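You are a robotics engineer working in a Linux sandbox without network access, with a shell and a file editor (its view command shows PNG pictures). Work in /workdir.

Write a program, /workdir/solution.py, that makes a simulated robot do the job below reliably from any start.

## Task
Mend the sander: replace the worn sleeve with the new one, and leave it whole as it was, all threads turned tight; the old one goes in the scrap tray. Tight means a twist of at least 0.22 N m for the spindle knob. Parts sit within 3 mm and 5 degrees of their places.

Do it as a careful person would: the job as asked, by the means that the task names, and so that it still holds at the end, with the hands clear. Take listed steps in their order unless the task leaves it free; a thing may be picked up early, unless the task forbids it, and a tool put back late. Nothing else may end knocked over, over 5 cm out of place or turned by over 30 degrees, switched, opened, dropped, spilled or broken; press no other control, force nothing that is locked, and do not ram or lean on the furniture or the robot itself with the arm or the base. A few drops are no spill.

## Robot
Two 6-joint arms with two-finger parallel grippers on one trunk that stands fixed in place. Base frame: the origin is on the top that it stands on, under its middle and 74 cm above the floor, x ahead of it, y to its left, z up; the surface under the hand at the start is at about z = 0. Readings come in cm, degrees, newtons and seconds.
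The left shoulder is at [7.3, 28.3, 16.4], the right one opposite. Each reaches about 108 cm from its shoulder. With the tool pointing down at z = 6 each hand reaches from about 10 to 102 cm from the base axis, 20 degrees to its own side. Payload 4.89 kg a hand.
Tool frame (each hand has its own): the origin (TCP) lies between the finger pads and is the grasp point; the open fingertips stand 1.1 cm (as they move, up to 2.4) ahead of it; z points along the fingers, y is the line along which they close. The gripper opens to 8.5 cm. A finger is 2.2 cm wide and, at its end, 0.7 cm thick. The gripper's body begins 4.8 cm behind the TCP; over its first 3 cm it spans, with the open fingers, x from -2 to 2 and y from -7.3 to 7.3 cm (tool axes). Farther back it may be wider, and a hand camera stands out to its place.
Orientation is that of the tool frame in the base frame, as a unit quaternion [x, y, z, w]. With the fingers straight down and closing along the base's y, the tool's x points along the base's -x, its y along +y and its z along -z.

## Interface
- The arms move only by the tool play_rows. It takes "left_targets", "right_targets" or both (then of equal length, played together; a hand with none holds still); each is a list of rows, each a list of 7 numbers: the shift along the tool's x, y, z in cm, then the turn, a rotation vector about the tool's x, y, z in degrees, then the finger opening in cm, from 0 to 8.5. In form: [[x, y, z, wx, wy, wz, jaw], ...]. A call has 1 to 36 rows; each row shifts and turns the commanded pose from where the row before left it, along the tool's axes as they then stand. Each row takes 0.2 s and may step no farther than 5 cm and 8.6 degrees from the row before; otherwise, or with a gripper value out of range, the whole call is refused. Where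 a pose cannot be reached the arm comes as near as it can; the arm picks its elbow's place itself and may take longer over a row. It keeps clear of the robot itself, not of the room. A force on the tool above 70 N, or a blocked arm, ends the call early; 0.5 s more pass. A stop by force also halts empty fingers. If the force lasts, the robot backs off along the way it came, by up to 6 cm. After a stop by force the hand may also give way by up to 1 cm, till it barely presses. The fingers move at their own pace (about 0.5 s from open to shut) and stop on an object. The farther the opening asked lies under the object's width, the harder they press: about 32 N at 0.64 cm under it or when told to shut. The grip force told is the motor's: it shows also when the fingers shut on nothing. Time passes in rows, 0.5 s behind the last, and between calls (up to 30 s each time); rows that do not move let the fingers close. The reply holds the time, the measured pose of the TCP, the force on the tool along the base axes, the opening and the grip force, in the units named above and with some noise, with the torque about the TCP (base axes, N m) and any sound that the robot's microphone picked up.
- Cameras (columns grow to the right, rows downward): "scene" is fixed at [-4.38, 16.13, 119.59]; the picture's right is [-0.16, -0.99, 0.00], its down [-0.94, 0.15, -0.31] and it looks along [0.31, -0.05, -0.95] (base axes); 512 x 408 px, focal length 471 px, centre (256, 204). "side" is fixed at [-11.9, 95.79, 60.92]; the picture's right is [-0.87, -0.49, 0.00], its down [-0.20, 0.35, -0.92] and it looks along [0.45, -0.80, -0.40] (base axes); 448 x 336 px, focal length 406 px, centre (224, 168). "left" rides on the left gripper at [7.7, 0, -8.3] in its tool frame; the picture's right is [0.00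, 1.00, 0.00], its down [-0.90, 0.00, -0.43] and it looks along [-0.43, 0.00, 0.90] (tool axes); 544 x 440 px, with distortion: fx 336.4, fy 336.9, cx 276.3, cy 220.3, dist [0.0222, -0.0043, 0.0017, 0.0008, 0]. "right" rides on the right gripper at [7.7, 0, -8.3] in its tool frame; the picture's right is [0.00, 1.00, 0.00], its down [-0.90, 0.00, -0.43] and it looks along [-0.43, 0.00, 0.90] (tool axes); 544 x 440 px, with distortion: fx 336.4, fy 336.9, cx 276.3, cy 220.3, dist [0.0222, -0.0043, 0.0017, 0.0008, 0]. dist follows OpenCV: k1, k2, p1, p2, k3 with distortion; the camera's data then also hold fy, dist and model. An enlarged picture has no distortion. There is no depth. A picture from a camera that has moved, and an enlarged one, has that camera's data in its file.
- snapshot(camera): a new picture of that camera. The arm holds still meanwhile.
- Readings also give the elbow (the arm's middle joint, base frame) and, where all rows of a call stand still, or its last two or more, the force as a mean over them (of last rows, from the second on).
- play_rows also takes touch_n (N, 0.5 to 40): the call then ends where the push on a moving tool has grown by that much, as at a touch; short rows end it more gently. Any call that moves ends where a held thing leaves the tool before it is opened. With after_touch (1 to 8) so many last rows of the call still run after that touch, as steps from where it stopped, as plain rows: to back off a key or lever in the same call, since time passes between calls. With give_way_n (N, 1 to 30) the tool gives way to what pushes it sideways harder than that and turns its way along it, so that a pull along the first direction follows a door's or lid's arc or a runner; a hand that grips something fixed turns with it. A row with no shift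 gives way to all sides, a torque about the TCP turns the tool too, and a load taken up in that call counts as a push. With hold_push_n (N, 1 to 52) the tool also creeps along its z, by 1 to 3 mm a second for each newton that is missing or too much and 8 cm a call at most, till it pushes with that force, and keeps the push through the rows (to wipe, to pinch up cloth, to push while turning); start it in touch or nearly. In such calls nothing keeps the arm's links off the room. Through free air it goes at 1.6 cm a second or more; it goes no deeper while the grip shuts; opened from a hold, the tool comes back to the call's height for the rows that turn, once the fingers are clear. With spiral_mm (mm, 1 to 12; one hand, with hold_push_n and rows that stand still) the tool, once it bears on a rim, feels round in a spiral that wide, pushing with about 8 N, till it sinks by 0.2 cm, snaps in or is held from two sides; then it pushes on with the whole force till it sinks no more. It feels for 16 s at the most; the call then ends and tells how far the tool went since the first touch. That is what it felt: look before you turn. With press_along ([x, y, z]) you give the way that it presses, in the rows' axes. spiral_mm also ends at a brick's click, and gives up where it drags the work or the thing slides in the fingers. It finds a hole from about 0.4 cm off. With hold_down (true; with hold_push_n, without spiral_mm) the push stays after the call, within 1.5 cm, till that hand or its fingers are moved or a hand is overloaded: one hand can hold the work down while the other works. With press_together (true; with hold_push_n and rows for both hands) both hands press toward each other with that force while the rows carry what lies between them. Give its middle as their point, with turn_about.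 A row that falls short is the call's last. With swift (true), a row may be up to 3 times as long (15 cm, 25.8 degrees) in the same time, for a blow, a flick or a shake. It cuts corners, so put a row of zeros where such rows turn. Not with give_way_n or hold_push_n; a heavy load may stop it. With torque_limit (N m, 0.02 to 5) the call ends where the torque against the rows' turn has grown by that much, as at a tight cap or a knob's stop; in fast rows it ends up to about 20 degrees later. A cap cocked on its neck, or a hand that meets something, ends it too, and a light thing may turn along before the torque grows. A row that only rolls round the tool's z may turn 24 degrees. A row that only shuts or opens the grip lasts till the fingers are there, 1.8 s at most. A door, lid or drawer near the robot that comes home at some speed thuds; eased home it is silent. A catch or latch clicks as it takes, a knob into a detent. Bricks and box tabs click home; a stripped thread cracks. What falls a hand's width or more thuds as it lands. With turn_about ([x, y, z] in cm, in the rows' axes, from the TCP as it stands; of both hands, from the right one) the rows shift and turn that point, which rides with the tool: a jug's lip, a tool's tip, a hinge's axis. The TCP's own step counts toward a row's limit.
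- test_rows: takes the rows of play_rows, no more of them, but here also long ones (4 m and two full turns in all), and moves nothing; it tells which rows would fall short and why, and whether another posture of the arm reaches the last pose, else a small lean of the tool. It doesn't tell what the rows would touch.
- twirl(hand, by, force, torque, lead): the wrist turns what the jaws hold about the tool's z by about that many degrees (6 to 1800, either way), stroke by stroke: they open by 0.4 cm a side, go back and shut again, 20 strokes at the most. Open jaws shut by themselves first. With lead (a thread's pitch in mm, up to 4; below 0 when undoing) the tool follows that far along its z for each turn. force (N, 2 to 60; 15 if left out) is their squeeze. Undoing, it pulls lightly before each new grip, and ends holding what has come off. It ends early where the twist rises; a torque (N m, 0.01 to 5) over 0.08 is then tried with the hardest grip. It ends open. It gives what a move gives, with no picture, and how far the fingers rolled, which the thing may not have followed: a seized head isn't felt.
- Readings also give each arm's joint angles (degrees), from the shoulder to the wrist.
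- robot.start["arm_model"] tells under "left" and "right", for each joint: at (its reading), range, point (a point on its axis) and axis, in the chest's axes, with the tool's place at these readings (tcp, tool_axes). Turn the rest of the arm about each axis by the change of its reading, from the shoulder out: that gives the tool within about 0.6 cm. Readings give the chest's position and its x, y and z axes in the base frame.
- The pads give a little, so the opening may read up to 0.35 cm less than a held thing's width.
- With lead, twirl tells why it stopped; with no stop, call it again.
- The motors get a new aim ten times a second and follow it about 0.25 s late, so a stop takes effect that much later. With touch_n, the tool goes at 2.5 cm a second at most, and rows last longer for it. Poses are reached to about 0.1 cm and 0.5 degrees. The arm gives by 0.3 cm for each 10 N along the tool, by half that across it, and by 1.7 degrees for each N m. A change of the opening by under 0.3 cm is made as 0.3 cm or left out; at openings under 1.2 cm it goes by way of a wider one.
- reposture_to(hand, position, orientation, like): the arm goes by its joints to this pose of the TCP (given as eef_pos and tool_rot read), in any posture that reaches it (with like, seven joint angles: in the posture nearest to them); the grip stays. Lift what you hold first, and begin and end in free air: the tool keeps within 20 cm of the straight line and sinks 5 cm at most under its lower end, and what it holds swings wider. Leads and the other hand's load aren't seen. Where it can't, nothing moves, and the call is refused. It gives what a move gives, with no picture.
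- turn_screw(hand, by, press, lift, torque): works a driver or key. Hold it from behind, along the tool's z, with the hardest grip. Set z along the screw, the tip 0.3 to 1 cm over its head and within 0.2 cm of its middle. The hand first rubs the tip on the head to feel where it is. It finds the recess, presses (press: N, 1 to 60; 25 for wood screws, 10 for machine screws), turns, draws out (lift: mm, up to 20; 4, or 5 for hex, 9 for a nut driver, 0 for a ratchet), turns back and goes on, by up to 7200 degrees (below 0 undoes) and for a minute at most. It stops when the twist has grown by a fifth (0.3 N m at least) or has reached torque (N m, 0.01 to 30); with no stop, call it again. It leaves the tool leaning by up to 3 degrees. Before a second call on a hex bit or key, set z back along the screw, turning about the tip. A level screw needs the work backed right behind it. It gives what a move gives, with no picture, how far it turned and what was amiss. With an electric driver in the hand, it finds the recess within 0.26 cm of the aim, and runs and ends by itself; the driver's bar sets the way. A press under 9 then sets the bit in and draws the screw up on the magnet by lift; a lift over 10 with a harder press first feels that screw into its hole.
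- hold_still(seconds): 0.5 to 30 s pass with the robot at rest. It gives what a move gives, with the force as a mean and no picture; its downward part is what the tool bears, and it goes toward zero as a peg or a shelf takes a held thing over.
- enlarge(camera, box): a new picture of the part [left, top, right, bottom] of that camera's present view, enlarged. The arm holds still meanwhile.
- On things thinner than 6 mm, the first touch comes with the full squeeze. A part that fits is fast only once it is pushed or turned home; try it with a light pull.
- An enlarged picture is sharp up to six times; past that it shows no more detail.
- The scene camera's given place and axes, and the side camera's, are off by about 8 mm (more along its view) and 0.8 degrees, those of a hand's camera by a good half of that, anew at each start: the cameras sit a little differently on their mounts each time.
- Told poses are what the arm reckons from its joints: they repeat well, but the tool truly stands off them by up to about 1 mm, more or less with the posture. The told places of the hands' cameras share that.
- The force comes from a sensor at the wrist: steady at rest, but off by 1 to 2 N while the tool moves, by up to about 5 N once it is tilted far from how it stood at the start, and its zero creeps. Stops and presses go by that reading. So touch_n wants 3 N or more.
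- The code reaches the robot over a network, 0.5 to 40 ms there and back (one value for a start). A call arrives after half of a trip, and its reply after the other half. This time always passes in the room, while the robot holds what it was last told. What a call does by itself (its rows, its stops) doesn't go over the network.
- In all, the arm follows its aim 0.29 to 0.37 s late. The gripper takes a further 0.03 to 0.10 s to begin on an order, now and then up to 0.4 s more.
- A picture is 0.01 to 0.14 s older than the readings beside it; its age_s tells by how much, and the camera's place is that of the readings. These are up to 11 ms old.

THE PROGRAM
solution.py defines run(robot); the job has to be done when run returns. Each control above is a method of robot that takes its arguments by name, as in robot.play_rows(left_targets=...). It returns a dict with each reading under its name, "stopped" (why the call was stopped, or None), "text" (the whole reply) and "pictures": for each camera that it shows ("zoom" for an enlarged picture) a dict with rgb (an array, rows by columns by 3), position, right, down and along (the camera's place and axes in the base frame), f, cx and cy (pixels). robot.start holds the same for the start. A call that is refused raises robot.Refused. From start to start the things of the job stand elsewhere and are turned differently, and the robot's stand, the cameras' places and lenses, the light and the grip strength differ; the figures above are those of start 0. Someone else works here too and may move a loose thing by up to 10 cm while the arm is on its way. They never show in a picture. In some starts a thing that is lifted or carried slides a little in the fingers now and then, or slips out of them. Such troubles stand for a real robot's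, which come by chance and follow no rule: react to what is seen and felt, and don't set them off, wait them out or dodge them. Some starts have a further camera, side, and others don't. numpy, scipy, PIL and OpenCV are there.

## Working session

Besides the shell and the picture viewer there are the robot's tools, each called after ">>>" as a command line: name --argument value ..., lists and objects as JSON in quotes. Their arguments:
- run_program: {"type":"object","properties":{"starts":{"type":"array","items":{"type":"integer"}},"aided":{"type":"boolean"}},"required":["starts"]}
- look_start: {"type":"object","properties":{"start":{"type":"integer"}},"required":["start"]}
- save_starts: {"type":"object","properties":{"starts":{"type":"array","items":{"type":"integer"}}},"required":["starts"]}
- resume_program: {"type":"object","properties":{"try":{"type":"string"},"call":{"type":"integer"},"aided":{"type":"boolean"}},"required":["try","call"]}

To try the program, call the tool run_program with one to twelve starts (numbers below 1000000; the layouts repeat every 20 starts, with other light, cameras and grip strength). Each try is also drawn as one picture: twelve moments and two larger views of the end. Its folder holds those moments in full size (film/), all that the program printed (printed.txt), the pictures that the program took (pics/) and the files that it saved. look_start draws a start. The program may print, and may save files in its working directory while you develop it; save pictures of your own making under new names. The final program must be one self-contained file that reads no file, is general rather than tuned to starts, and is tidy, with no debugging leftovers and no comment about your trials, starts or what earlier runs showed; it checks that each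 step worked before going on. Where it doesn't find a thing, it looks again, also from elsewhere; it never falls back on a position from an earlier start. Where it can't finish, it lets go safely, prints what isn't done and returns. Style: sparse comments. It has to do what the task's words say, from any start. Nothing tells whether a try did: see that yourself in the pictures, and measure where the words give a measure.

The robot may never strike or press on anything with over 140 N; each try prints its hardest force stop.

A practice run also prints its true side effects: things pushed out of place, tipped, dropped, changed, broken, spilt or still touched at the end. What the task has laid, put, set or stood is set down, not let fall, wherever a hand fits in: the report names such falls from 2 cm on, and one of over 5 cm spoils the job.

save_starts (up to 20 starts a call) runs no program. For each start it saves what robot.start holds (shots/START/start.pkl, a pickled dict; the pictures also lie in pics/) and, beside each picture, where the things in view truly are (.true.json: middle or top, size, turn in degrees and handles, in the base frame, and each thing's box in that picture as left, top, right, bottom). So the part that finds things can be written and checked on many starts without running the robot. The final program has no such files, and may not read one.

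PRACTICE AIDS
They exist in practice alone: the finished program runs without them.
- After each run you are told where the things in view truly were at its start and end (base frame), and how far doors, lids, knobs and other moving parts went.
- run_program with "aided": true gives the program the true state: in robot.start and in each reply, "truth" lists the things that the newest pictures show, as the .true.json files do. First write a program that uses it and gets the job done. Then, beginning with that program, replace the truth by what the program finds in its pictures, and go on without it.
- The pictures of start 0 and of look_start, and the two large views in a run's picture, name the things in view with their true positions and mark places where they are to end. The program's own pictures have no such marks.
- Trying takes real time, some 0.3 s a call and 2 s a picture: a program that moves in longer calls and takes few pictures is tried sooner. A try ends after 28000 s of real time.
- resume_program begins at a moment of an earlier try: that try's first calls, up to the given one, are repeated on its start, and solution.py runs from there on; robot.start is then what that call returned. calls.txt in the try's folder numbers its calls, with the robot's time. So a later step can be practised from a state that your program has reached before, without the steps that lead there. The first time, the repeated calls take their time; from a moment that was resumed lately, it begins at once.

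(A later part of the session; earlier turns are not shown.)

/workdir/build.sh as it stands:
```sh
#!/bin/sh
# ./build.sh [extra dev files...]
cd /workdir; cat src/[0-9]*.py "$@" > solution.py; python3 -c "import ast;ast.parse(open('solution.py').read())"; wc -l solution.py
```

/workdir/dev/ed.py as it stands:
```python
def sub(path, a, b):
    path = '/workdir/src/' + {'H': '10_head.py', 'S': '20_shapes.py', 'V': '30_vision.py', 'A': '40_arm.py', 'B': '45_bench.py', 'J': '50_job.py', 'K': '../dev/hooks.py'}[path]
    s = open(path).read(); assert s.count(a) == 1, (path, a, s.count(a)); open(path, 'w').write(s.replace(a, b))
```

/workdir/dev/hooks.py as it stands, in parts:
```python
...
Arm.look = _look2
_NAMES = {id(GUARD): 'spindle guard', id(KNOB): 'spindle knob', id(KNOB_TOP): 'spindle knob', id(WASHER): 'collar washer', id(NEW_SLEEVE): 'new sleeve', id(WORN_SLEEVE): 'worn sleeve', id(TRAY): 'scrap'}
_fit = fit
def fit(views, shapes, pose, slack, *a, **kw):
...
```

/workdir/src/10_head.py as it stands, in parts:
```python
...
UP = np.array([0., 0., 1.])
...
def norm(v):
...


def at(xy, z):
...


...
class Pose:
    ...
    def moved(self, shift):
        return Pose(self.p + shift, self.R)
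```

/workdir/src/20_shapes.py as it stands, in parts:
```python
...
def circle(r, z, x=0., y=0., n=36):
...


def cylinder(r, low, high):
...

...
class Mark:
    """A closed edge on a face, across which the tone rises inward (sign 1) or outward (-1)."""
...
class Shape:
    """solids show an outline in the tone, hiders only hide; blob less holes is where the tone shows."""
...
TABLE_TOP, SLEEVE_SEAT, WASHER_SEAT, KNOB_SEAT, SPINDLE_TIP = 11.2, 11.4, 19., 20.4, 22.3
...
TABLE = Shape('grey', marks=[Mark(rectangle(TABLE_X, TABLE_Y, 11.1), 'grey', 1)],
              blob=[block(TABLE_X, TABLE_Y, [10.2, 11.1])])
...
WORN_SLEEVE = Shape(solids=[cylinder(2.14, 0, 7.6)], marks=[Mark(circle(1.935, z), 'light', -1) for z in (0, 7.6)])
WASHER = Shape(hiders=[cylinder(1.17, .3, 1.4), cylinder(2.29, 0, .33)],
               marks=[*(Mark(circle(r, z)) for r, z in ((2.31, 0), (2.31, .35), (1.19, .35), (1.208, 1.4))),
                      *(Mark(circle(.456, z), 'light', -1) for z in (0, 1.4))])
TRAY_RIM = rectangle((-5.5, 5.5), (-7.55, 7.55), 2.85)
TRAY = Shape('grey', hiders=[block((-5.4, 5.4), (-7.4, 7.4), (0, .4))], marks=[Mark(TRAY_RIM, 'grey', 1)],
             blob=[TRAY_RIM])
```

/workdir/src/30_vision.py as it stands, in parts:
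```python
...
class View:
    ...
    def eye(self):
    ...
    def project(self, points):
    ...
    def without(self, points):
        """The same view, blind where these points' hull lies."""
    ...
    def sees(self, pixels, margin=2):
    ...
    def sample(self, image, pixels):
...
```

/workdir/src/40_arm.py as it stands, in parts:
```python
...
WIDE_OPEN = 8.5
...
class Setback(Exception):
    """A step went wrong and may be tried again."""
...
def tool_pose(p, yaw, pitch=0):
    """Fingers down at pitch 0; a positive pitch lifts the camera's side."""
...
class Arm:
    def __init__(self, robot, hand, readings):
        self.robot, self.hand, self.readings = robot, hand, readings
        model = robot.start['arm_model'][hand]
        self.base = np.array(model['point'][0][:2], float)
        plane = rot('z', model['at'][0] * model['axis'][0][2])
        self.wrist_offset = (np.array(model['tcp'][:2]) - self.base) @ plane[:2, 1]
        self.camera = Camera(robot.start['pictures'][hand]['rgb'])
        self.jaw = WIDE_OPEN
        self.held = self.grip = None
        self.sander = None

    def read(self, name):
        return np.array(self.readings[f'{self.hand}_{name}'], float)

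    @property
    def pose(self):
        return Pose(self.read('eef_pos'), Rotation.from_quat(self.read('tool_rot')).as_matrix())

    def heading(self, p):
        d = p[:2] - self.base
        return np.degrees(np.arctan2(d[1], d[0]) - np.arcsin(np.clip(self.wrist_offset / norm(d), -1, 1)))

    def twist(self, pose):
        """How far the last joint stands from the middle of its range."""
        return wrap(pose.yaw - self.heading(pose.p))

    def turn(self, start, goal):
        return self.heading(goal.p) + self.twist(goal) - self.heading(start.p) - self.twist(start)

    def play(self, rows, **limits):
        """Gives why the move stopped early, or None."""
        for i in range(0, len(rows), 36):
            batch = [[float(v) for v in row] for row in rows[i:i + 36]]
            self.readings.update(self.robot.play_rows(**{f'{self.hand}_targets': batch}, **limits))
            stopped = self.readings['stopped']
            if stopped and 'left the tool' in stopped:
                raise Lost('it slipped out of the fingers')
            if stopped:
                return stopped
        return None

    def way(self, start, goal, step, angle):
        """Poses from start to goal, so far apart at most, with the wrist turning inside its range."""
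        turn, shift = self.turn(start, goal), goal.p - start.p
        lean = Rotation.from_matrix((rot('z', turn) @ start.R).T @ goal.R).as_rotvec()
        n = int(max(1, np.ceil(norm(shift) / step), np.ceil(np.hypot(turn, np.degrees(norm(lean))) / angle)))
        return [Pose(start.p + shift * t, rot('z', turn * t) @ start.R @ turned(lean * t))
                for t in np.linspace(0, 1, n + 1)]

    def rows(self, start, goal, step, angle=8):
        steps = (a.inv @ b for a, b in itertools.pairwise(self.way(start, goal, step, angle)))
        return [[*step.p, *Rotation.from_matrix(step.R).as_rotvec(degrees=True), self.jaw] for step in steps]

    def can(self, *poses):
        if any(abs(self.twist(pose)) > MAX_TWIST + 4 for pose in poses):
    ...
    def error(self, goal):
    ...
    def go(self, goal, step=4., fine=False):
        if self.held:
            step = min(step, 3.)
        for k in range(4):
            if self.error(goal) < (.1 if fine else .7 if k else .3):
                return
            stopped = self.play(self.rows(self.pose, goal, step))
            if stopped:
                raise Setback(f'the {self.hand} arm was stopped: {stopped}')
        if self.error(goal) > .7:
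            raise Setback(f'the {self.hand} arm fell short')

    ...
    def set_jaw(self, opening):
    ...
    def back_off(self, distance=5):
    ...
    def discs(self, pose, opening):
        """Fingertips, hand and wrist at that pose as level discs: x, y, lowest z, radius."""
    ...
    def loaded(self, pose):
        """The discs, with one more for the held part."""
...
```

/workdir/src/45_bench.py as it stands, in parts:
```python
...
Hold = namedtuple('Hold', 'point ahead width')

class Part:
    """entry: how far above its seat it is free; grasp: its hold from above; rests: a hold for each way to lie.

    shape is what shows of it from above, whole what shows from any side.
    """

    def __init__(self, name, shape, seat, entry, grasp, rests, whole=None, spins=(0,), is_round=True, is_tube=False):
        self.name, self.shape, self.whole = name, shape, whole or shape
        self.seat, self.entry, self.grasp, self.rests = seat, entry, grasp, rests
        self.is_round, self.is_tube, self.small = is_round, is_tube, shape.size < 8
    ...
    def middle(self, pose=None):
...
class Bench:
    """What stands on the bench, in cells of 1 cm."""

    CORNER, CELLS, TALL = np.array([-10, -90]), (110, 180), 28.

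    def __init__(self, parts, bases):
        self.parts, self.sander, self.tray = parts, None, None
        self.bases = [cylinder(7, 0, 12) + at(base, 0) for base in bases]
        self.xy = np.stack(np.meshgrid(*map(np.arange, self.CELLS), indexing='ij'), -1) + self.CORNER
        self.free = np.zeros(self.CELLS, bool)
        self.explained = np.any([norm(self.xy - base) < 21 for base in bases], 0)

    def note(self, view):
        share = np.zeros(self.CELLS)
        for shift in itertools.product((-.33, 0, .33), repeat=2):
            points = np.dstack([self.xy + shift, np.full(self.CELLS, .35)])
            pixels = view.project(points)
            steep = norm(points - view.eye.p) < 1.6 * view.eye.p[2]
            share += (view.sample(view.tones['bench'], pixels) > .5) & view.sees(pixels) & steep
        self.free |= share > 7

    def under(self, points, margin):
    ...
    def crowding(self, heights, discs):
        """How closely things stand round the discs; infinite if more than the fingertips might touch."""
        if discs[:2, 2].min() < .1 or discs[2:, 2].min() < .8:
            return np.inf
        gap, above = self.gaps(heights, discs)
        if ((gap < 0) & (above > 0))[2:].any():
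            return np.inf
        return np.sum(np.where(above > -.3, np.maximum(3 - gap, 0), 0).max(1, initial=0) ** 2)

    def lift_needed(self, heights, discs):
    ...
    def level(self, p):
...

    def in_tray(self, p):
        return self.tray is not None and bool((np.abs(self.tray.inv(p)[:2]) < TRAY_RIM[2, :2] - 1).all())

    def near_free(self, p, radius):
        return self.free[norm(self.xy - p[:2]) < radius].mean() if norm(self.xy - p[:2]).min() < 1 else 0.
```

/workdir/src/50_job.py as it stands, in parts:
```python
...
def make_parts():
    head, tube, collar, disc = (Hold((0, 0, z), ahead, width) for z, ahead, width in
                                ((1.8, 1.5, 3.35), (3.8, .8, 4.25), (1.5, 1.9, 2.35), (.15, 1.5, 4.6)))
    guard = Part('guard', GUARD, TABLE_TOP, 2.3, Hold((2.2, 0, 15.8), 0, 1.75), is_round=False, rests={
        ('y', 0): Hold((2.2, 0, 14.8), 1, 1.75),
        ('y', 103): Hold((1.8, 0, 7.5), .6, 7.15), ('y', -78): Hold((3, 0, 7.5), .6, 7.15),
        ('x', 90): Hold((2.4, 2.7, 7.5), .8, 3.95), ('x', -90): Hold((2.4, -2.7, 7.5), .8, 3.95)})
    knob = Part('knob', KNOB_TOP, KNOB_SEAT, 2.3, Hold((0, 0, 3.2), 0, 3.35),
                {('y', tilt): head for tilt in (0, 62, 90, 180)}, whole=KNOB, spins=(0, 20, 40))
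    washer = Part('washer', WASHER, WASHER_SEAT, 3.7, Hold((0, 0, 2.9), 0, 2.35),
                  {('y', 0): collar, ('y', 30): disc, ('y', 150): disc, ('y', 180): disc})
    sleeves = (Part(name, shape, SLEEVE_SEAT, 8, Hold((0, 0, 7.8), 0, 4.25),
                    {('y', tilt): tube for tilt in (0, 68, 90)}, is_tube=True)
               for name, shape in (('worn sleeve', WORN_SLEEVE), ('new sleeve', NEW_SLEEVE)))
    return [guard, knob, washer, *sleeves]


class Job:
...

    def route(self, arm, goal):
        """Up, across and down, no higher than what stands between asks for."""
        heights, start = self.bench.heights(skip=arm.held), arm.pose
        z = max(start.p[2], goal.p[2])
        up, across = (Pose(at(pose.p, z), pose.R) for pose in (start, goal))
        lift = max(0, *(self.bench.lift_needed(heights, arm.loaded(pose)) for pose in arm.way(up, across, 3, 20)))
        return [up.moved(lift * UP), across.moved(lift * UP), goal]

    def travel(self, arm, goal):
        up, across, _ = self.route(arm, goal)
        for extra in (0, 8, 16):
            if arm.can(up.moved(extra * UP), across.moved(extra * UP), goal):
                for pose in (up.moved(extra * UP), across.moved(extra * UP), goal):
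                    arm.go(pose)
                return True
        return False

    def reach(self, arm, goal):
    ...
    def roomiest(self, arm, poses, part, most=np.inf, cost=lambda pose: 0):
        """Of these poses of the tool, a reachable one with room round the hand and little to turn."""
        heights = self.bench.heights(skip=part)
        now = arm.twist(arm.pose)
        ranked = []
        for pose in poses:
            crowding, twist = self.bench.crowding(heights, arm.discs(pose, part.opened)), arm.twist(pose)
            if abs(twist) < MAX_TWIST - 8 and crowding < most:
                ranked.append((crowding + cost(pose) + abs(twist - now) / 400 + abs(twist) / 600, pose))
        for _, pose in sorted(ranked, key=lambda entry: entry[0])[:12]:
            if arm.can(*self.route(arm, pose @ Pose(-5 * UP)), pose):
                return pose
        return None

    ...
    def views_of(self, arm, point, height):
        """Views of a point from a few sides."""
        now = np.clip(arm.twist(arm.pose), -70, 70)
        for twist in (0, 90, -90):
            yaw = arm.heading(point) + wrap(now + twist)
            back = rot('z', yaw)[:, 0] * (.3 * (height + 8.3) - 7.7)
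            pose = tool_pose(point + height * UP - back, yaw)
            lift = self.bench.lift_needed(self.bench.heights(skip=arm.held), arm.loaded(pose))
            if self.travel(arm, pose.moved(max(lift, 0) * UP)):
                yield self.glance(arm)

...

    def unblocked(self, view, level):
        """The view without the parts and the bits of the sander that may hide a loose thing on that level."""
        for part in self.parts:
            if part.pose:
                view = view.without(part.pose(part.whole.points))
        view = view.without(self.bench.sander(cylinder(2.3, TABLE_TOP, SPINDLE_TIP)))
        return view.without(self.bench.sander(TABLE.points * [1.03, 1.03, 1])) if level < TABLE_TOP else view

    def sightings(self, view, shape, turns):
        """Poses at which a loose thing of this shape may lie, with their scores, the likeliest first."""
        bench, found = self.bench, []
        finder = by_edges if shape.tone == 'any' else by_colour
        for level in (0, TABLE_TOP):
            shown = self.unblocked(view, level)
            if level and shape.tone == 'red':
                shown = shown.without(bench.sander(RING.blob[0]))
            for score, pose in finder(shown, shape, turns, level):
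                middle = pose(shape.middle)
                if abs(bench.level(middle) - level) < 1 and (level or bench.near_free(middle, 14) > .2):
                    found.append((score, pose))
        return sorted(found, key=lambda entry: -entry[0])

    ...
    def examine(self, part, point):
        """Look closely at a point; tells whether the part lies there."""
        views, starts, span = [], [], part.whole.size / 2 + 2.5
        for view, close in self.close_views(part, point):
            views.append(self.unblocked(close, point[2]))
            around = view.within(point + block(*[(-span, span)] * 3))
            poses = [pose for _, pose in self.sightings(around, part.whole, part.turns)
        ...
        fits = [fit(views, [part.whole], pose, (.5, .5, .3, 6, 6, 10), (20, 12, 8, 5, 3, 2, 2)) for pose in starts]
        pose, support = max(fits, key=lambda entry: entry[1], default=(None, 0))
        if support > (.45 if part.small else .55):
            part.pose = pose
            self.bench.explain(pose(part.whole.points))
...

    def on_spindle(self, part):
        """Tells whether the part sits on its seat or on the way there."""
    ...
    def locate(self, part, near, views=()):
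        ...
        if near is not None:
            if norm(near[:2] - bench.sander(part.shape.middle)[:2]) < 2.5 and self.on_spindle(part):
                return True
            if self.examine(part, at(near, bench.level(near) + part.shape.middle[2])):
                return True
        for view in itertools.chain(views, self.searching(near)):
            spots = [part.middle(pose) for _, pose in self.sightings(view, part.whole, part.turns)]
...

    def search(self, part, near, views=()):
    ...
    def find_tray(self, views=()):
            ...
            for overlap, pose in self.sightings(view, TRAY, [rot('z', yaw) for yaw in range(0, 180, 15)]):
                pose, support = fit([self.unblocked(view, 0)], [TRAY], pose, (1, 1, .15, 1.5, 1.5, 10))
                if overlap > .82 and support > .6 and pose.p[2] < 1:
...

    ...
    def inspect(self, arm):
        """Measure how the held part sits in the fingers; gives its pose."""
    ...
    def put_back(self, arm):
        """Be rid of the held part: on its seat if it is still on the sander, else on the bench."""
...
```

```bash
cd /workdir && sed -n 331,600p src/50_job.py; cat dev/t_map.py; cat dev/dbg.py; cat dev/sec.sh; cat dev/maps.py
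```

```text
                place = part.pose(part.grasp.point)
                tool = tool_pose(place, arm.heading(place) - MAX_TWIST)
            else:
                grasps = part.grasps(self.bench.level(part.middle()))
                tool = self.roomiest(arm, grasps, part, cost=part.awkwardness)
            if tool:
                self.take(arm, part, tool)
                self.draw_off(arm) if part.seated else arm.go(arm.pose.moved(2 * UP), step=1)
                self.inspect(arm)
                return arm
        raise Failed(f'the {part.name} is out of reach')

    def draw_off(self, arm):
        part = arm.held
        if part is self.knob:
            self.unscrew(arm)
        elif arm.feel(2.5 * UP, 12, step=.5):
            raise Setback('it is stuck')
        if part is self.worn and self.drum_came_along(arm):
            raise Setback('the drum came up with it')
        arm.go(arm.pose.moved((part.seat + part.entry + 1 - self.inspect(arm).p[2]) * UP), step=1.5)
        part.seated = False
        if part is self.guard:
            arm.go(arm.pose.moved(10 * arm.sander.R[:, 0]))

    def drum_came_along(self, arm):
        """The spindle's end shows inside the half-drawn sleeve, unless the drum hides it."""
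        arm.go(arm.pose.moved((SLEEVE_SEAT + 4.8 - self.inspect(arm).p[2]) * UP), step=1.5)
        view = arm.look(zoom_on=arm.sander(SPINDLE_TIP * UP))
        end, around = (view.sample(view.tones['light'], view.project(arm.sander(circle(r, SPINDLE_TIP)))[None])
                       for r in (.2, .8))
        return np.percentile(end, 75) - np.median(around) < .5

    def places(self, arm, radius):
        """Free spots on the bench for something of that radius, near the sander and with room round them."""
        part, bench = arm.held, self.bench
        room = cv2.distanceTransform((bench.heights(skip=part) == 0).astype(np.uint8), cv2.DIST_L2, 5) - radius
        from_base = norm(bench.xy - arm.base)
        cost = norm(bench.xy - bench.sander.p[:2]) + .3 * np.maximum(from_base - 45, 0)
        cost -= np.minimum(room, 6) * (3 if part.askew else 1)
        for other in self.parts:
            if other is not part and other.pose and not other.seated:
                cost += 2 * np.maximum(15 - norm(bench.xy - other.middle()[:2]), 0)
        cost[(room < 1.5) | (from_base < 29) | (from_base > 65) | (bench.xy[..., 0] < 15) | (norm(bench.xy) < 24)] = np.inf
        while np.isfinite(cost.min()):
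            xy = bench.xy[np.unravel_index(cost.argmin(), cost.shape)]
            cost[norm(bench.xy - xy) < 4] = np.inf
            yield xy

    def free_place(self, arm):
        """A pose on the bench for the held part, as upright as the hand can make it."""
        part = arm.held
        for attitude, most in itertools.product(part.attitudes(arm.grip, arm.pose.pitch), (1.5, 6)):
            radius = norm(((part.whole.points - part.whole.middle) @ attitude.T)[:, :2]).max()
            for xy in itertools.islice(self.places(arm, radius), 25):
                tool = self.roomiest(arm, self.holding(arm, xy, 0, attitude), part, most)
                if tool:
                    return tool @ arm.grip
        raise Failed(f'there is no room on the bench for the {part.name}')

    def holding(self, arm, xy, level, attitude=np.eye(3)):
        """Poses of the tool that rest the held part on that level."""
        return [resting(arm.held.whole, rot('z', yaw) @ attitude, xy, level) @ arm.grip.inv for yaw in ALL_YAWS]

    def set_down(self, arm, place):
        part = arm.held
        self.reach(arm, place.moved(3 * UP) @ arm.grip.inv)
        self.inspect(arm)
        arm.go(place.moved(1.2 * UP) @ arm.grip.inv, step=1)
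        arm.feel(-1.8 * UP, 3.5, step=.3)
        if abs(self.inspect(arm)(part.whole.points)[:, 2].min() - self.bench.level(place.p)) > .45:
            self.bench.free[norm(self.bench.xy - part.middle()[:2]) < 3] = False
            arm.go(arm.pose.moved(3 * UP))
            raise Setback('it does not stand on the surface')
        self.release(arm)
        if part.askew or not self.confirm(arm, part):
            self.search(part, part.middle())

    def release(self, arm):
        arm.let_go(arm.held.opened)
        arm.back_off()

    def lay_aside(self, arm):
        self.set_down(arm, self.free_place(arm))

    def scrap(self, arm):
        bench, attitude = self.bench, self.worn.attitudes(arm.grip, arm.pose.pitch)[-1]
        for _ in range(4):
            tool = self.roomiest(arm, self.holding(arm, bench.tray.p[:2], .4, attitude), self.worn)
            if not tool:
                raise Setback('the tray is out of reach')
            self.reach(arm, tool.moved(6 * UP))
            turn, aim = (tool @ arm.grip).R, bench.tray.p
            self.inspect(arm)
            pose, support = fit([self.glance(arm)], [TRAY], bench.tray, (1, 1, .1, 0, 0, 5), (20, 12, 8, 5, 3, 2))
            if support > .5:
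                bench.tray = pose
            else:
                self.find_tray()
            if norm(bench.tray.p - aim) < 1:
                break
        self.set_down(arm, resting(WORN_SLEEVE, turn, bench.tray.p[:2], .4))
        if not bench.in_tray(self.worn.middle()):
            raise Setback('it is not in the tray')

    def slide_on(self, arm):
        """Lower the held part onto its seat; the knob only as far as the thread's start."""
        part, sander = arm.held, arm.sander
        seat = sander.moved(part.seat * UP)
        if part.is_round:
            tool = self.roomiest(arm, self.holding(arm, seat.p[:2], part.seat + part.entry), part)
            if not tool:
                raise Setback('the spindle is out of reach')
            yaw = arm.heading(seat.p) + MAX_TWIST if part is self.knob else tool.yaw
            seat = Pose(seat.p, rot('z', yaw - arm.grip.inv.yaw))
        entry = seat.moved(part.entry * UP)
        if part is self.guard:
            self.reach(arm, entry.moved(sander.R @ [10, 0, 1]) @ arm.grip.inv)
            self.inspect(arm)
            arm.go(entry.moved(UP) @ arm.grip.inv, step=2)
        else:
            self.reach(arm, entry.moved(1.5 * UP) @ arm.grip.inv)
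        for nudge in NUDGES:
            self.inspect(arm)
            arm.go(entry.moved(at(nudge, 0)) @ arm.grip.inv, step=1, fine=True)
            arm.feel(-(part.entry + .4) * UP, 4.5, step=.4)
            height = self.inspect(arm).p[2] - seat.p[2]
            if height < (1.25 if part is self.knob else .22):
                part.seated = True
                return
            arm.go(arm.pose.moved((part.entry - height) * UP), step=1)
        raise Setback('it does not go onto its seat')

    def refit(self, arm):
        part = arm.held
        self.slide_on(arm)
        if part is self.knob:
            self.screw_in(arm)
        self.release(arm)
        if part is not self.washer:
            seat = arm.sander.moved(part.seat * UP)
            pose, support = fit([self.spindle_hidden(arm.look(), part, seat)], [part.shape], part.pose,
                                (.3, .3, .3, 1, 1, 2))
            if support < .4 or norm(pose.p - seat.p) > .3 or pose.tilt > 4:
                raise Lost('it did not stay on its seat')

    # ---- the knob's thread

    def regrip(self, arm, twist, height):
        """Open, roll to that twist of the wrist and shut again on the knob, which stands so high above its seat."""
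        self.knob.pose = arm.sander.moved((KNOB_SEAT + height) * UP)
        place = self.knob.pose(self.knob.grasp.point)
        arm.let_go(4.4)
        arm.roll(twist - arm.twist(arm.pose))
        arm.go(tool_pose(place, arm.heading(place) + twist), fine=True)
        self.close_on(arm, self.knob)

    def unscrew(self, arm):
        stroke = 2 * MAX_TWIST
        for _ in range(14):
            arm.roll(stroke, rise=PITCH * stroke / 360)
            height = self.inspect(arm).p[2] - KNOB_SEAT
            if height > .5 and not arm.feel(.6 * UP, 5, step=.15):
                return
            self.regrip(arm, -MAX_TWIST, height)
        raise Failed('the knob does not come off')

    def screw_in(self, arm):
        for _ in range(16):
            height = self.inspect(arm).p[2] - KNOB_SEAT
            stroke, idle = arm.twist(arm.pose) + MAX_TWIST, arm.read('moment')[2]
            pace = 23.5 if height > .3 else 8
            if arm.roll(-stroke, rise=-PITCH * stroke / 360, pace=pace, torque_limit=.12):
                while arm.twist(arm.pose) > 2 - MAX_TWIST:
                    torque = arm.read('moment')[2] - idle
                    if torque > TIGHT:
                        if self.inspect(arm).p[2] - KNOB_SEAT > .2:
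                            raise Setback('it is tight before it is home')
                        return
                    arm.roll(-1.5 if torque > .06 else -8)
            self.regrip(arm, MAX_TWIST, self.inspect(arm).p[2] - KNOB_SEAT)
        raise Failed('the knob does not tighten')

    # ---- the whole

    def put_back(self, arm):
        """Be rid of the held part: on its seat if it is still on the sander, else on the bench."""
        part = arm.held
        if part.seated:
            arm.feel(-((arm.pose @ arm.grip).p[2] - part.seat + .3) * UP, 4.5)
            self.inspect(arm)
            self.release(arm)
        else:
            self.lay_aside(arm)

    def recover(self, part):
        """Get to where the hand is empty and the places of the part and of its neighbours are known."""
        arm = self.active
        if arm.held:
            self.put_back(arm)
        elif part.lost_at is not None:
            arm.set_jaw(part.opened)
            arm.back_off()
            self.search(part, part.lost_at)
            part.lost_at = None
            for other in self.parts:
                if other is not part and not other.seated and norm(other.middle() - part.middle()) < 18:
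                    self.search(other, other.middle())

    def handle(self, part, deliver, arms):
        for _ in range(10):
            try:
                self.recover(part)
                arm = self.pick(part, arms)
                if not part.askew or part is self.worn:
                    return deliver(arm)
                self.lay_aside(arm)
            except Setback as trouble:
                print(f'{part.name}: {trouble}; trying again')
                arm = self.active
                if isinstance(trouble, Lost):
                    part.lost_at = part.middle(arm.pose @ arm.grip if arm.held else None)
                    arm.held = arm.grip = None
        raise Failed(f'the {part.name} could not be handled')

    def nearest(self, point):
        return sorted(self.arms, key=lambda arm: norm(arm.base - point[:2]))

    def prepare(self):
        views = self.find_sander()
        self.bench.note(views[0])
        views += itertools.islice(self.lookouts(self.active), 1, 3)
        self.search(self.new, None, views)
        self.find_tray(views)

    def take_knob_off(self, arms):
        self.use(arms[0])
        self.study_sander(arms[0])
        self.handle(self.knob, self.lay_aside, arms)

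    def steps(self):
        yield 'find the sander, the new sleeve and the tray', self.prepare
        arms = self.nearest(self.new.pose.p)
        yield 'take the guard off', lambda: self.handle(self.guard, self.lay_aside, arms)
        yield 'take the knob off', lambda: self.take_knob_off(arms)
        yield 'take the washer off', lambda: self.handle(self.washer, self.lay_aside, arms)
        yield 'scrap the worn sleeve', lambda: self.handle(self.worn, self.scrap, self.nearest(self.bench.tray.p))
        for part in (self.new, self.washer, self.knob, self.guard):
            yield f'fit the {part.name}', lambda: self.handle(part, self.refit, arms)

    def lower(self, arm):
        arm.feel(-arm.pose.p[2] * UP, 4.5)
        self.release(arm)


def run(robot):
    job, troubles = Job(robot), (Failed, Setback, robot.Refused)
    try:
        for name, step in job.steps():
            step()
        print('The sander is mended.')
    except troubles as trouble:
        print(f'Not done: {name} and what follows ({trouble}).')
    arm = job.active or job.arms[0]
    for way_out in (job.put_back, job.lower):
        with contextlib.suppress(*troubles):
            if arm.held:
                way_out(arm)
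    with contextlib.suppress(*troubles):
        job.park(arm)
exec(open('/workdir/dev/dbg.py').read())
ims=[];L=[]
for run in sys.argv[1:]:
    R=RunViews(run); B=Bench([],[np.array([6,42]),np.array([6,-42])])
    sander=Pose(*[f for r in R.recs for f in r['fits'] if f[0]=='sander'][-1][3])
    pos=np.zeros(B.CELLS);neg=pos.copy();k=0
    for r in R.recs:
        if r['zoom'] or 'file' not in r or r['tool'][0][2]<16 or (r['fits'] and r['fits'][0][1] in('inspect','confirm','refit','scrap')): continue
        if not np.any(r['mount'][0]): r['mount']=[q for q in R.recs if q['hand']==r['hand']][-1]['mount']
        v=R.view(r['n']); k+=1
        if k>60: break
        v=v.without(sander(TABLE.points*[1.03,1.03,1])).without(sander(cylinder(2.3,11,23)))
        for nm,o in r['truth'].items():
            if nm in('spindle guard','new sleeve','spindle knob','collar washer','worn sleeve'): v=v.without(np.array(o['centre'])+block(*[(-q/2,q/2) for q in (max(o['size'][:2]),)*2+(o['size'][2],)]))
        a=np.zeros(B.CELLS);b=a.copy()
        for shift in itertools.product((-.33, 0, .33), repeat=2):
            points=np.dstack([B.xy+shift,np.full(B.CELLS,.35)]); px=v.project(points)
            ok=v.sees(px)&(norm(points-v.eye.p)<1.6*v.eye.p[2]); t=v.sample(v.tones['bench'],px); li=v.sample(v.tones['light'],px); t=t*(li>v.sample(cv2.medianBlur(np.clip(v.tones['light']*40,0,255).astype(np.uint8),25).astype(np.float32)/40,px)-.3)
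            a+=(t>.5)&ok; b+=ok
        pos+=a>8; neg+=(b>8)&(a<=8)
    ratio=pos/np.maximum(pos+neg,1)
    im=np.full((*B.CELLS,3),255,np.uint8); im[pos>0]=(255,0,0); im[ratio>.2]=(255,160,0); im[ratio>.35]=(200,200,0); im[ratio>.5]=(100,170,60); im[ratio>.8]=(40,110,40)
    im[10::10,::3]=0; im[::3,::10]=0
    ims.append(cv2.resize(im[::-1,::-1],None,fx=2.6,fy=2.6,interpolation=cv2.INTER_NEAREST)); L.append(run+' %d'%k)
sheet(ims,3,labels=L)
import sys,glob; sys.path.insert(0,'/workdir/dev')
from io_ import *
for f in sorted(glob.glob('/workdir/src/[1-4]*.py')): exec(compile(open(f).read(),f,'exec'))
CAM_IN_TOOL=Pose([7.7,0,-8.3],Rotation.from_matrix(np.c_[[0,1,0],[-.903,0,-.4296],[-.4296,0,.903]]).as_matrix())
def view(f,cam,opening=8.5):
    p=load(f)
    told=Pose(p['position'],Rotation.from_matrix(np.c_[p['right'],p['down'],p['along']]).as_matrix())
    v=View(p,cam,told@CAM_IN_TOOL.inv,opening); v.file=f; return v
def overlay(v,shapes,pose,crop=None,scale=2,clear=False):
    im=cv2.resize(np.clip(v.rgb,0,255).astype(np.uint8),None,fx=scale,fy=scale,interpolation=cv2.INTER_CUBIC)
    if clear:
        c=cv2.resize(v.clear,None,fx=scale,fy=scale,interpolation=cv2.INTER_NEAREST)
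        cs,_=cv2.findContours(c,cv2.RETR_LIST,cv2.CHAIN_APPROX_NONE);cv2.drawContours(im,cs,-1,(0,255,255),1)
    allp=[]
    for s in shapes:
        for P,N,t,sg in expected_edges(v,s,pose):
            uv=v.project(P);allp.append(uv)
            off,w=find_edges(v,P,N,t,sg,3)
            for (a,b),o,ww in zip(uv,off,w):
                cv2.circle(im,(int((a+.5)*scale-.5+.5),int((b+.5)*scale-.5+.5)),1 if scale>1.5 else 0,(0,255,0) if abs(o)<1.2 and ww>.5 else (0,80,255),-1)
    if crop and allp:
        a=np.concatenate(allp);m=((a.min(0)+a.max(0))/2*scale).astype(int)
        x0=int(np.clip(m[0]-crop//2,0,max(0,im.shape[1]-crop)));y0=int(np.clip(m[1]-crop//2,0,max(0,im.shape[0]-crop)))
        im=im[y0:y0+crop,x0:x0+crop]
    return im
def sheet(ims,cols,out='/tmp/m.png',labels=None):
    h=max(i.shape[0] for i in ims);w=max(i.shape[1] for i in ims)
    M=np.zeros((h*((len(ims)+cols-1)//cols),w*min(cols,len(ims)),3),np.uint8)
    for k,i in enumerate(ims):
        M[k//cols*h:k//cols*h+i.shape[0],k%cols*w:k%cols*w+i.shape[1]]=i
        if labels: cv2.putText(M,str(labels[k]),(k%cols*w+3,k//cols*h+14),0,.45,(255,255,0))
    Image.fromarray(M).save(out)
def pics(run,kind='*'): return sorted(glob.glob(f'/workdir/runs/{run}/pics/*_{kind}.png'))
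np.set_printoptions(precision=3,suppress=True,linewidth=170)
import pickle
class RunViews:
    """Views of a run, by call number."""
    def __init__(s,run):
        s.run=run; s.d=pickle.load(open(f'/workdir/runs/{run}/views.pkl','rb')); s.recs=s.d['views']
        s.files=[f for f in sorted(glob.glob(f'/workdir/runs/{run}/pics/*.png'),key=lambda f:int(f.split('/')[-1].split('_')[0])) if not f.split('/')[-1].startswith('000')]
        s.byfile={}
        cand=[(f,json.load(open(f[:-4]+'.json'))) for f in s.files if f.endswith(('_zoom.png','_left.png','_right.png'))]
        k=0
        for r in s.recs:
            eye=Pose(*r['tool'])@CAM_IN_TOOL
            kind='zoom' if r['zoom'] else r['hand']
            j=k
            while j<len(cand) and not(cand[j][0].endswith(kind+'.png') and norm(np.array(cand[j][1]['position'])-eye.p)<.15): j+=1
            if j<len(cand): r['file']=cand[j][0]; k=j+1
        s.n={r['n']:r for r in s.recs}
    def view(s,n):
        r=s.n[n]; p=load(r['file']); cam=Camera(p['rgb']); cam.cast=r['cast']; cam.mount=Pose(*r['mount'])
        v=View(p,cam,Pose(*r['tool']),r['opening']); v.n=n; v.rec=r; return v
import re
def drops(run):
    """[(part name, truth name, [view numbers])] after each DROP line"""
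    R=RunViews(run); L=open(f'/workdir/runs/{run}/log.txt').read().split('\n'); out=[]; last=0; cur=None
    TN={'guard':'spindle guard','knob':'spindle knob','washer':'collar washer'}
    for l in L:
        m=re.search(r'#(\d+)',l)
        if m: last=int(m.group(1))
        m=re.search(r'DROP (.*) at',l)
        if m: cur=[m.group(1),TN.get(m.group(1),m.group(1)),last,9999]; out.append(cur)
        if cur and cur[3]==9999 and re.search(r'> (take|study)|PRINT',l): cur[3]=last+3
    return R,[(a,b,[r['n'] for r in R.recs if lo<r['n']<=hi and 'file' in r]) for a,b,lo,hi in out]
def crop(v,c,size,out=260):
    u=v.project(np.array(c,float)); r=size*v.f/v.eye.inv(np.array(c,float))[2]/2
    M=np.array([[out/2/r,0,out/2-u[0]*out/2/r],[0,out/2/r,out/2-u[1]*out/2/r]])
    return lambda im: cv2.warpAffine(im,M,(out,out),flags=cv2.INTER_CUBIC)
def u8(v): return np.clip(v.rgb,0,255).astype(np.uint8)
RUNS16=['016_start%d'%s for s in (1,3,4,9,26,27,28,31,32,35)]
#!/bin/sh
# sec.sh run 'start regex' 'end regex'
awk -v a="$2" -v b="$3" '$0~a{f=1} f&&n++>0&&b!=""&&$0~b{exit} f{print}' runs/$1/log.txt | grep -v recognise | sed 's/es on the row.*//' | cut -c1-${W:-150}
exec(open('/workdir/dev/dbg.py').read())
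ims=[];L=[]
for a in sys.argv[1:]:
    run,_,k=a.partition(':'); d=pickle.load(open(f'/workdir/runs/{run}/views.pkl','rb')); h=d['maps'][int(k or -1)]
    im=np.dstack([np.clip(h*9,0,255)]*3).astype(np.uint8); im[h==0]=(60,120,60); im[h==1.5]=(90,90,140)
    im[10::10,::2]=0; im[::2,::10]=0
    s=[f for r in d['views'] for f in r['fits'] if f[0]=='sander'][-1][3][0]
    im[int(s[0]+52),::3]=(255,0,0)
    ims.append(cv2.resize(im[::-1,::-1],None,fx=2.6,fy=2.6,interpolation=cv2.INTER_NEAREST)); L.append(a)
sheet(ims,3,labels=L)
```

```bash
cd /workdir && cp -r src dev/src_backup_$(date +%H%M) && PYTHONPATH=dev python3 - <<'EOF'
from ed import sub
# washer whole
sub('S', '''WASHER = Shape(hiders=[cylinder(1.17, .3, 1.4), cylinder(2.29, 0, .33)],
               marks=[*(Mark(circle(r, z)) for r, z in ((2.31, 0), (2.31, .35), (1.19, .35), (1.208, 1.4))),
                      *(Mark(circle(.456, z), 'light', -1) for z in (0, 1.4))])
''', '''WASHER_RIMS = [Mark(circle(r, z)) for r, z in ((2.31, 0), (2.31, .35), (1.19, .35), (1.208, 1.4))]
WASHER_BORE = [Mark(circle(.456, z), 'light', -1) for z in (0, 1.4)]
WASHER_TOP = Shape(hiders=[cylinder(1.17, .3, 1.4), cylinder(2.29, 0, .33)], marks=WASHER_RIMS + WASHER_BORE)
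WASHER = Shape(solids=[cylinder(2.31, 0, .35), cylinder(1.2, .35, 1.4)], marks=WASHER_RIMS[2:] + WASHER_BORE)
''')
sub('J', "(.15, 1.5, 4.6)))", "(.15, 1.25, 4.6)))")
sub('J', """Part('washer', WASHER, WASHER_SEAT, 3.7, Hold((0, 0, 2.9), 0, 2.35),
                  {('y', 0): collar, ('y', 30): disc, ('y', 150): disc, ('y', 180): disc})""",
"""Part('washer', WASHER_TOP, WASHER_SEAT, 3.7, Hold((0, 0, 2.9), 0, 2.35),
                  {('y', 0): collar, ('y', 30): disc, ('y', 150): disc, ('y', 180): disc}, whole=WASHER)""")
sub('K', "id(WASHER): 'collar washer',", "id(WASHER): 'collar washer', id(WASHER_TOP): 'collar washer',")

# bench map by votes, wall
sub('B', '''    CORNER, CELLS, TALL = np.array([-10, -90]), (110, 180), 28.
''', '''    CORNER, CELLS, TALL = np.array([-10, -90]), (110, 180), 28.
    DEPTH = 41
''')
sub('B', '''        self.free = np.zeros(self.CELLS, bool)
''', '''        self.times_shown, self.times_bare = np.zeros((2, *self.CELLS))
''')
sub('B', '''    def note(self, view):
        share = np.zeros(self.CELLS)
        for shift in itertools.product((-.33, 0, .33), repeat=2):
            points = np.dstack([self.xy + shift, np.full(self.CELLS, .35)])
            pixels = view.project(points)
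            steep = norm(points - view.eye.p) < 1.6 * view.eye.p[2]
            share += (view.sample(view.tones['bench'], pixels) > .5) & view.sees(pixels) & steep
        self.free |= share > 7
''', '''    @property
    def free(self):
        return self.times_bare > .4 * self.times_shown

    @property
    def back(self):
        """The x that nothing may pass, as a wall stands behind the sander."""
        return self.sander.p[0] + self.DEPTH if self.sander else np.inf

    def unblocked(self, view, level):
        """The view without the parts and the bits of the sander that may hide a loose thing on that level."""
        for part in self.parts:
            if part.pose:
                view = view.without(part.pose(part.whole.points))
        view = view.without(self.sander(cylinder(2.3, TABLE_TOP, SPINDLE_TIP)))
        return view.without(self.sander(TABLE.points * [1.03, 1.03, 1])) if level < TABLE_TOP else view

    def note(self, view):
        view, light = self.unblocked(view, 0), view.tones['light']
        around = cv2.medianBlur((40 * light.clip(0, 6)).astype(np.uint8), 25) / 40
        plain = view.tones['bench'] * (light > around - .3)
        shown, bare = np.ones((2, *self.CELLS), bool)
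        for shift in itertools.product((-.33, 0, .33), repeat=2):
            points = np.dstack([self.xy + shift, np.full(self.CELLS, .35)])
            pixels = view.project(points)
            shown &= view.sees(pixels) & (norm(points - view.eye.p) < 1.6 * view.eye.p[2])
            bare &= view.sample(plain, pixels) > .5
        self.times_shown += shown
        self.times_bare += shown & bare

    def avoid(self, p):
        self.times_shown[norm(self.xy - p[:2]) < 3] = np.inf
''')
sub('J', '''    def unblocked(self, view, level):
        """The view without the parts and the bits of the sander that may hide a loose thing on that level."""
        for part in self.parts:
            if part.pose:
                view = view.without(part.pose(part.whole.points))
        view = view.without(self.bench.sander(cylinder(2.3, TABLE_TOP, SPINDLE_TIP)))
        return view.without(self.bench.sander(TABLE.points * [1.03, 1.03, 1])) if level < TABLE_TOP else view

''', '')
sub('J', "shown = self.unblocked(view, level)", "shown = bench.unblocked(view, level)")
sub('J', "views.append(self.unblocked(close, point[2]))", "views.append(self.bench.unblocked(close, point[2]))")
sub('J', "fit([self.unblocked(view, 0)], [TRAY]", "fit([self.bench.unblocked(view, 0)], [TRAY]")
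sub('J', "self.bench.free[norm(self.bench.xy - part.middle()[:2]) < 3] = False", "self.bench.avoid(part.middle())")
sub('B', '''        if discs[:2, 2].min() < .1 or discs[2:, 2].min() < .8:
''', '''        if discs[:2, 2].min() < .1 or discs[2:, 2].min() < .8 or farthest(discs) > self.back:
''')
sub('B', '''class Part:
''', '''def farthest(discs):
    return (discs[:, 0] + discs[:, 3]).max()


class Part:
''')
sub('B', '''    def near_free(self, p, radius):
        return self.free[norm(self.xy - p[:2]) < radius].mean() if norm(self.xy - p[:2]).min() < 1 else 0.
''', '''    def includes(self, p):
        near = norm(self.xy - p[:2]) < 14
        return p[0] < self.back + 3 and self.free[near].sum() > .2 * near.sum()
''')
sub('J', "(level or bench.near_free(middle, 14) > .2)", "(level or bench.includes(middle))")

# routes
sub('J', '''    def route(self, arm, goal):
        """Up, across and down, no higher than what stands between asks for."""
        heights, start = self.bench.heights(skip=arm.held), arm.pose
        z = max(start.p[2], goal.p[2])
        up, across = (Pose(at(pose.p, z), pose.R) for pose in (start, goal))
        lift = max(0, *(self.bench.lift_needed(heights, arm.loaded(pose)) for pose in arm.way(up, across, 3, 20)))
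        return [up.moved(lift * UP), across.moved(lift * UP), goal]

    def travel(self, arm, goal):
        up, across, _ = self.route(arm, goal)
        for extra in (0, 8, 16):
            if arm.can(up.moved(extra * UP), across.moved(extra * UP), goal):
                for pose in (up.moved(extra * UP), across.moved(extra * UP), goal):
                    arm.go(pose)
                return True
        return False
''', '''    def route(self, arm, goal, *then):
        """Up, across and down to the goal, over what stands between; empty if the arm can't go there and on."""
        heights, start = self.bench.heights(skip=arm.held), arm.pose
        passed = [arm.loaded(pose) for pose in arm.way(start.at_height(0), goal.at_height(0), 3, 20)]
        if max(map(farthest, passed)) > max(self.bench.back, farthest(passed[0]) + .5):
            return []
        clear = max(self.bench.lift_needed(heights, discs) for discs in passed)
        ends = np.maximum([start.p[2], goal.p[2]], clear)
        for first, second in (max(ends) + np.zeros(2), ends, max(ends) + np.full(2, 10)):
            poses = [start.at_height(first), goal.at_height(second), goal]
            if arm.can(*poses, *then):
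                return poses
        return []

    def travel(self, arm, goal):
        route = self.route(arm, goal)
        for pose in route:
            arm.go(pose)
        return bool(route)
''')
sub('H', '''        return Pose(self.p + shift, self.R)
''', '''        return Pose(self.p + shift, self.R)

    def at_height(self, z):
        return Pose(at(self.p, z), self.R)
''')
sub('J', "if arm.can(*self.route(arm, pose @ Pose(-5 * UP)), pose):", "if self.route(arm, pose @ Pose(-5 * UP), pose):")
sub('J', '''            pose = tool_pose(point + height * UP - back, yaw)
''', '''            pose = tool_pose(np.minimum(point + height * UP - back, [self.bench.back - 12, np.inf, np.inf]), yaw)
''')
# bumps
sub('A', '''        for k in range(4):
            if self.error(goal) < (.1 if fine else .7 if k else .3):
                return
            stopped = self.play(self.rows(self.pose, goal, step))
            if stopped:
                raise Setback(f'the {self.hand} arm was stopped: {stopped}')
''', '''        start = self.pose
        for k in range(4):
            if self.error(goal) < (.1 if fine else .7 if k else .3):
                return
            stopped = self.play(self.rows(self.pose, goal, step))
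            if stopped:
                self.play(self.rows(self.pose, start, 2))
                self.stops += 1
                raise (Setback if self.stops < 3 else Failed)(f'the {self.hand} arm was stopped: {stopped}')
''')
sub('A', '''        self.jaw = WIDE_OPEN
        self.held = self.grip = None
        self.sander = None
''', '''        self.jaw, self.stops = WIDE_OPEN, 0
        self.held = self.grip = self.sander = None
''')
# examine
sub('J', '''        pose, support = max(fits, key=lambda entry: entry[1], default=(None, 0))
        if support > (.45 if part.small else .55):
''', '''        fits = [(pose, support) for pose, support in fits if -.35 < self.bench.clearance(part, pose) < .9]
        pose, support = max(fits, key=lambda entry: entry[1], default=(None, 0))
        if support > (.45 if part.small else .55):
''')
sub('B', '''    def in_tray(self, p):
''', '''    def clearance(self, part, pose):
        return pose(part.whole.points)[:, 2].min() - self.level(part.middle(pose))

    def in_tray(self, p):
''')
sub('J', "if abs(self.inspect(arm)(part.whole.points)[:, 2].min() - self.bench.level(place.p)) > .45:", "if abs(self.bench.clearance(part, self.inspect(arm))) > .45:")
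sub('J', '''            if norm(near[:2] - bench.sander(part.shape.middle)[:2]) < 2.5 and self.on_spindle(part):
                return True
            if self.examine(part, at(near, bench.level(near) + part.shape.middle[2])):
                return True
''', '''            from_seat = norm(near[:2] - bench.sander(part.shape.middle)[:2])
            if (from_seat < 2.5 and self.on_spindle(part)
                    or self.examine(part, at(near, bench.level(near) + part.shape.middle[2]))
                    or 2.5 <= from_seat < 15 and self.on_spindle(part)):
                return True
''')
sub('J', '''        cost -= np.minimum(room, 6)''', '''        cost += np.maximum(bench.xy[..., 0] + 29 - bench.back, 0)
        cost -= np.minimum(room, 6)''')
sub('J', '''        """Get to where the hand is empty and the places of the part and of its neighbours are known."""
        arm = self.active
        if arm.held:
            self.put_back(arm)
        elif part.lost_at is not None:
            arm.set_jaw(part.opened)
            arm.back_off()
            self.search(part, part.lost_at)
            part.lost_at = None
            for other in self.parts:
                if other is not part and not other.seated and norm(other.middle() - part.middle()) < 18:
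                    self.search(other, other.middle())
''', '''        """Get to where the hand is empty and it is known where the part is, and whatever it may have hit."""
        arm = self.active
        if arm.held:
            self.put_back(arm)
        elif part.lost_at is not None:
            arm.set_jaw(part.opened)
            arm.back_off()
            self.search(part, part.lost_at)
            fell, part.lost_at = part.lost_at[2] > part.middle()[2] + 3, None
            for other in self.parts:
                if fell and other is not part and not other.seated and norm(other.middle() - part.middle()) < 15:
                    self.search(other, other.middle())
''')
EOF
sed -i "s/        if not views: _print('   ', part.name, 'true'.*/        if not views and (not t or not part.pose or norm(part.middle() - t['centre']) > .6 or abs(t['tilt']) > 5): _print('   ', part.name, 'true', t and (t['centre'], t['tilt']), 'found', part.pose and (part.middle().round(1), round(part.pose.tilt)), 'seated' * part.seated)/" dev/x_slip.py
grep -n "clearance\|\.free" src/*.py; ./build.sh dev/hooks.py dev/x_slip.py
```

```text
src/45_bench.py:154:        heights = np.where(self.free, 0, 1.5)
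src/45_bench.py:155:        unknown = ~self.free & ~self.explained
src/45_bench.py:191:    def clearance(self, part, pose):
src/45_bench.py:199:        return p[0] < self.back + 3 and self.free[near].sum() > .2 * near.sum()
src/50_job.py:161:        fits = [(pose, support) for pose, support in fits if -.35 < self.bench.clearance(part, pose) < .9]
src/50_job.py:399:        if abs(self.bench.clearance(part, self.inspect(arm))) > .45:
src/50_job.py:412:        self.set_down(arm, self.free_place(arm))
1550 solution.py
```

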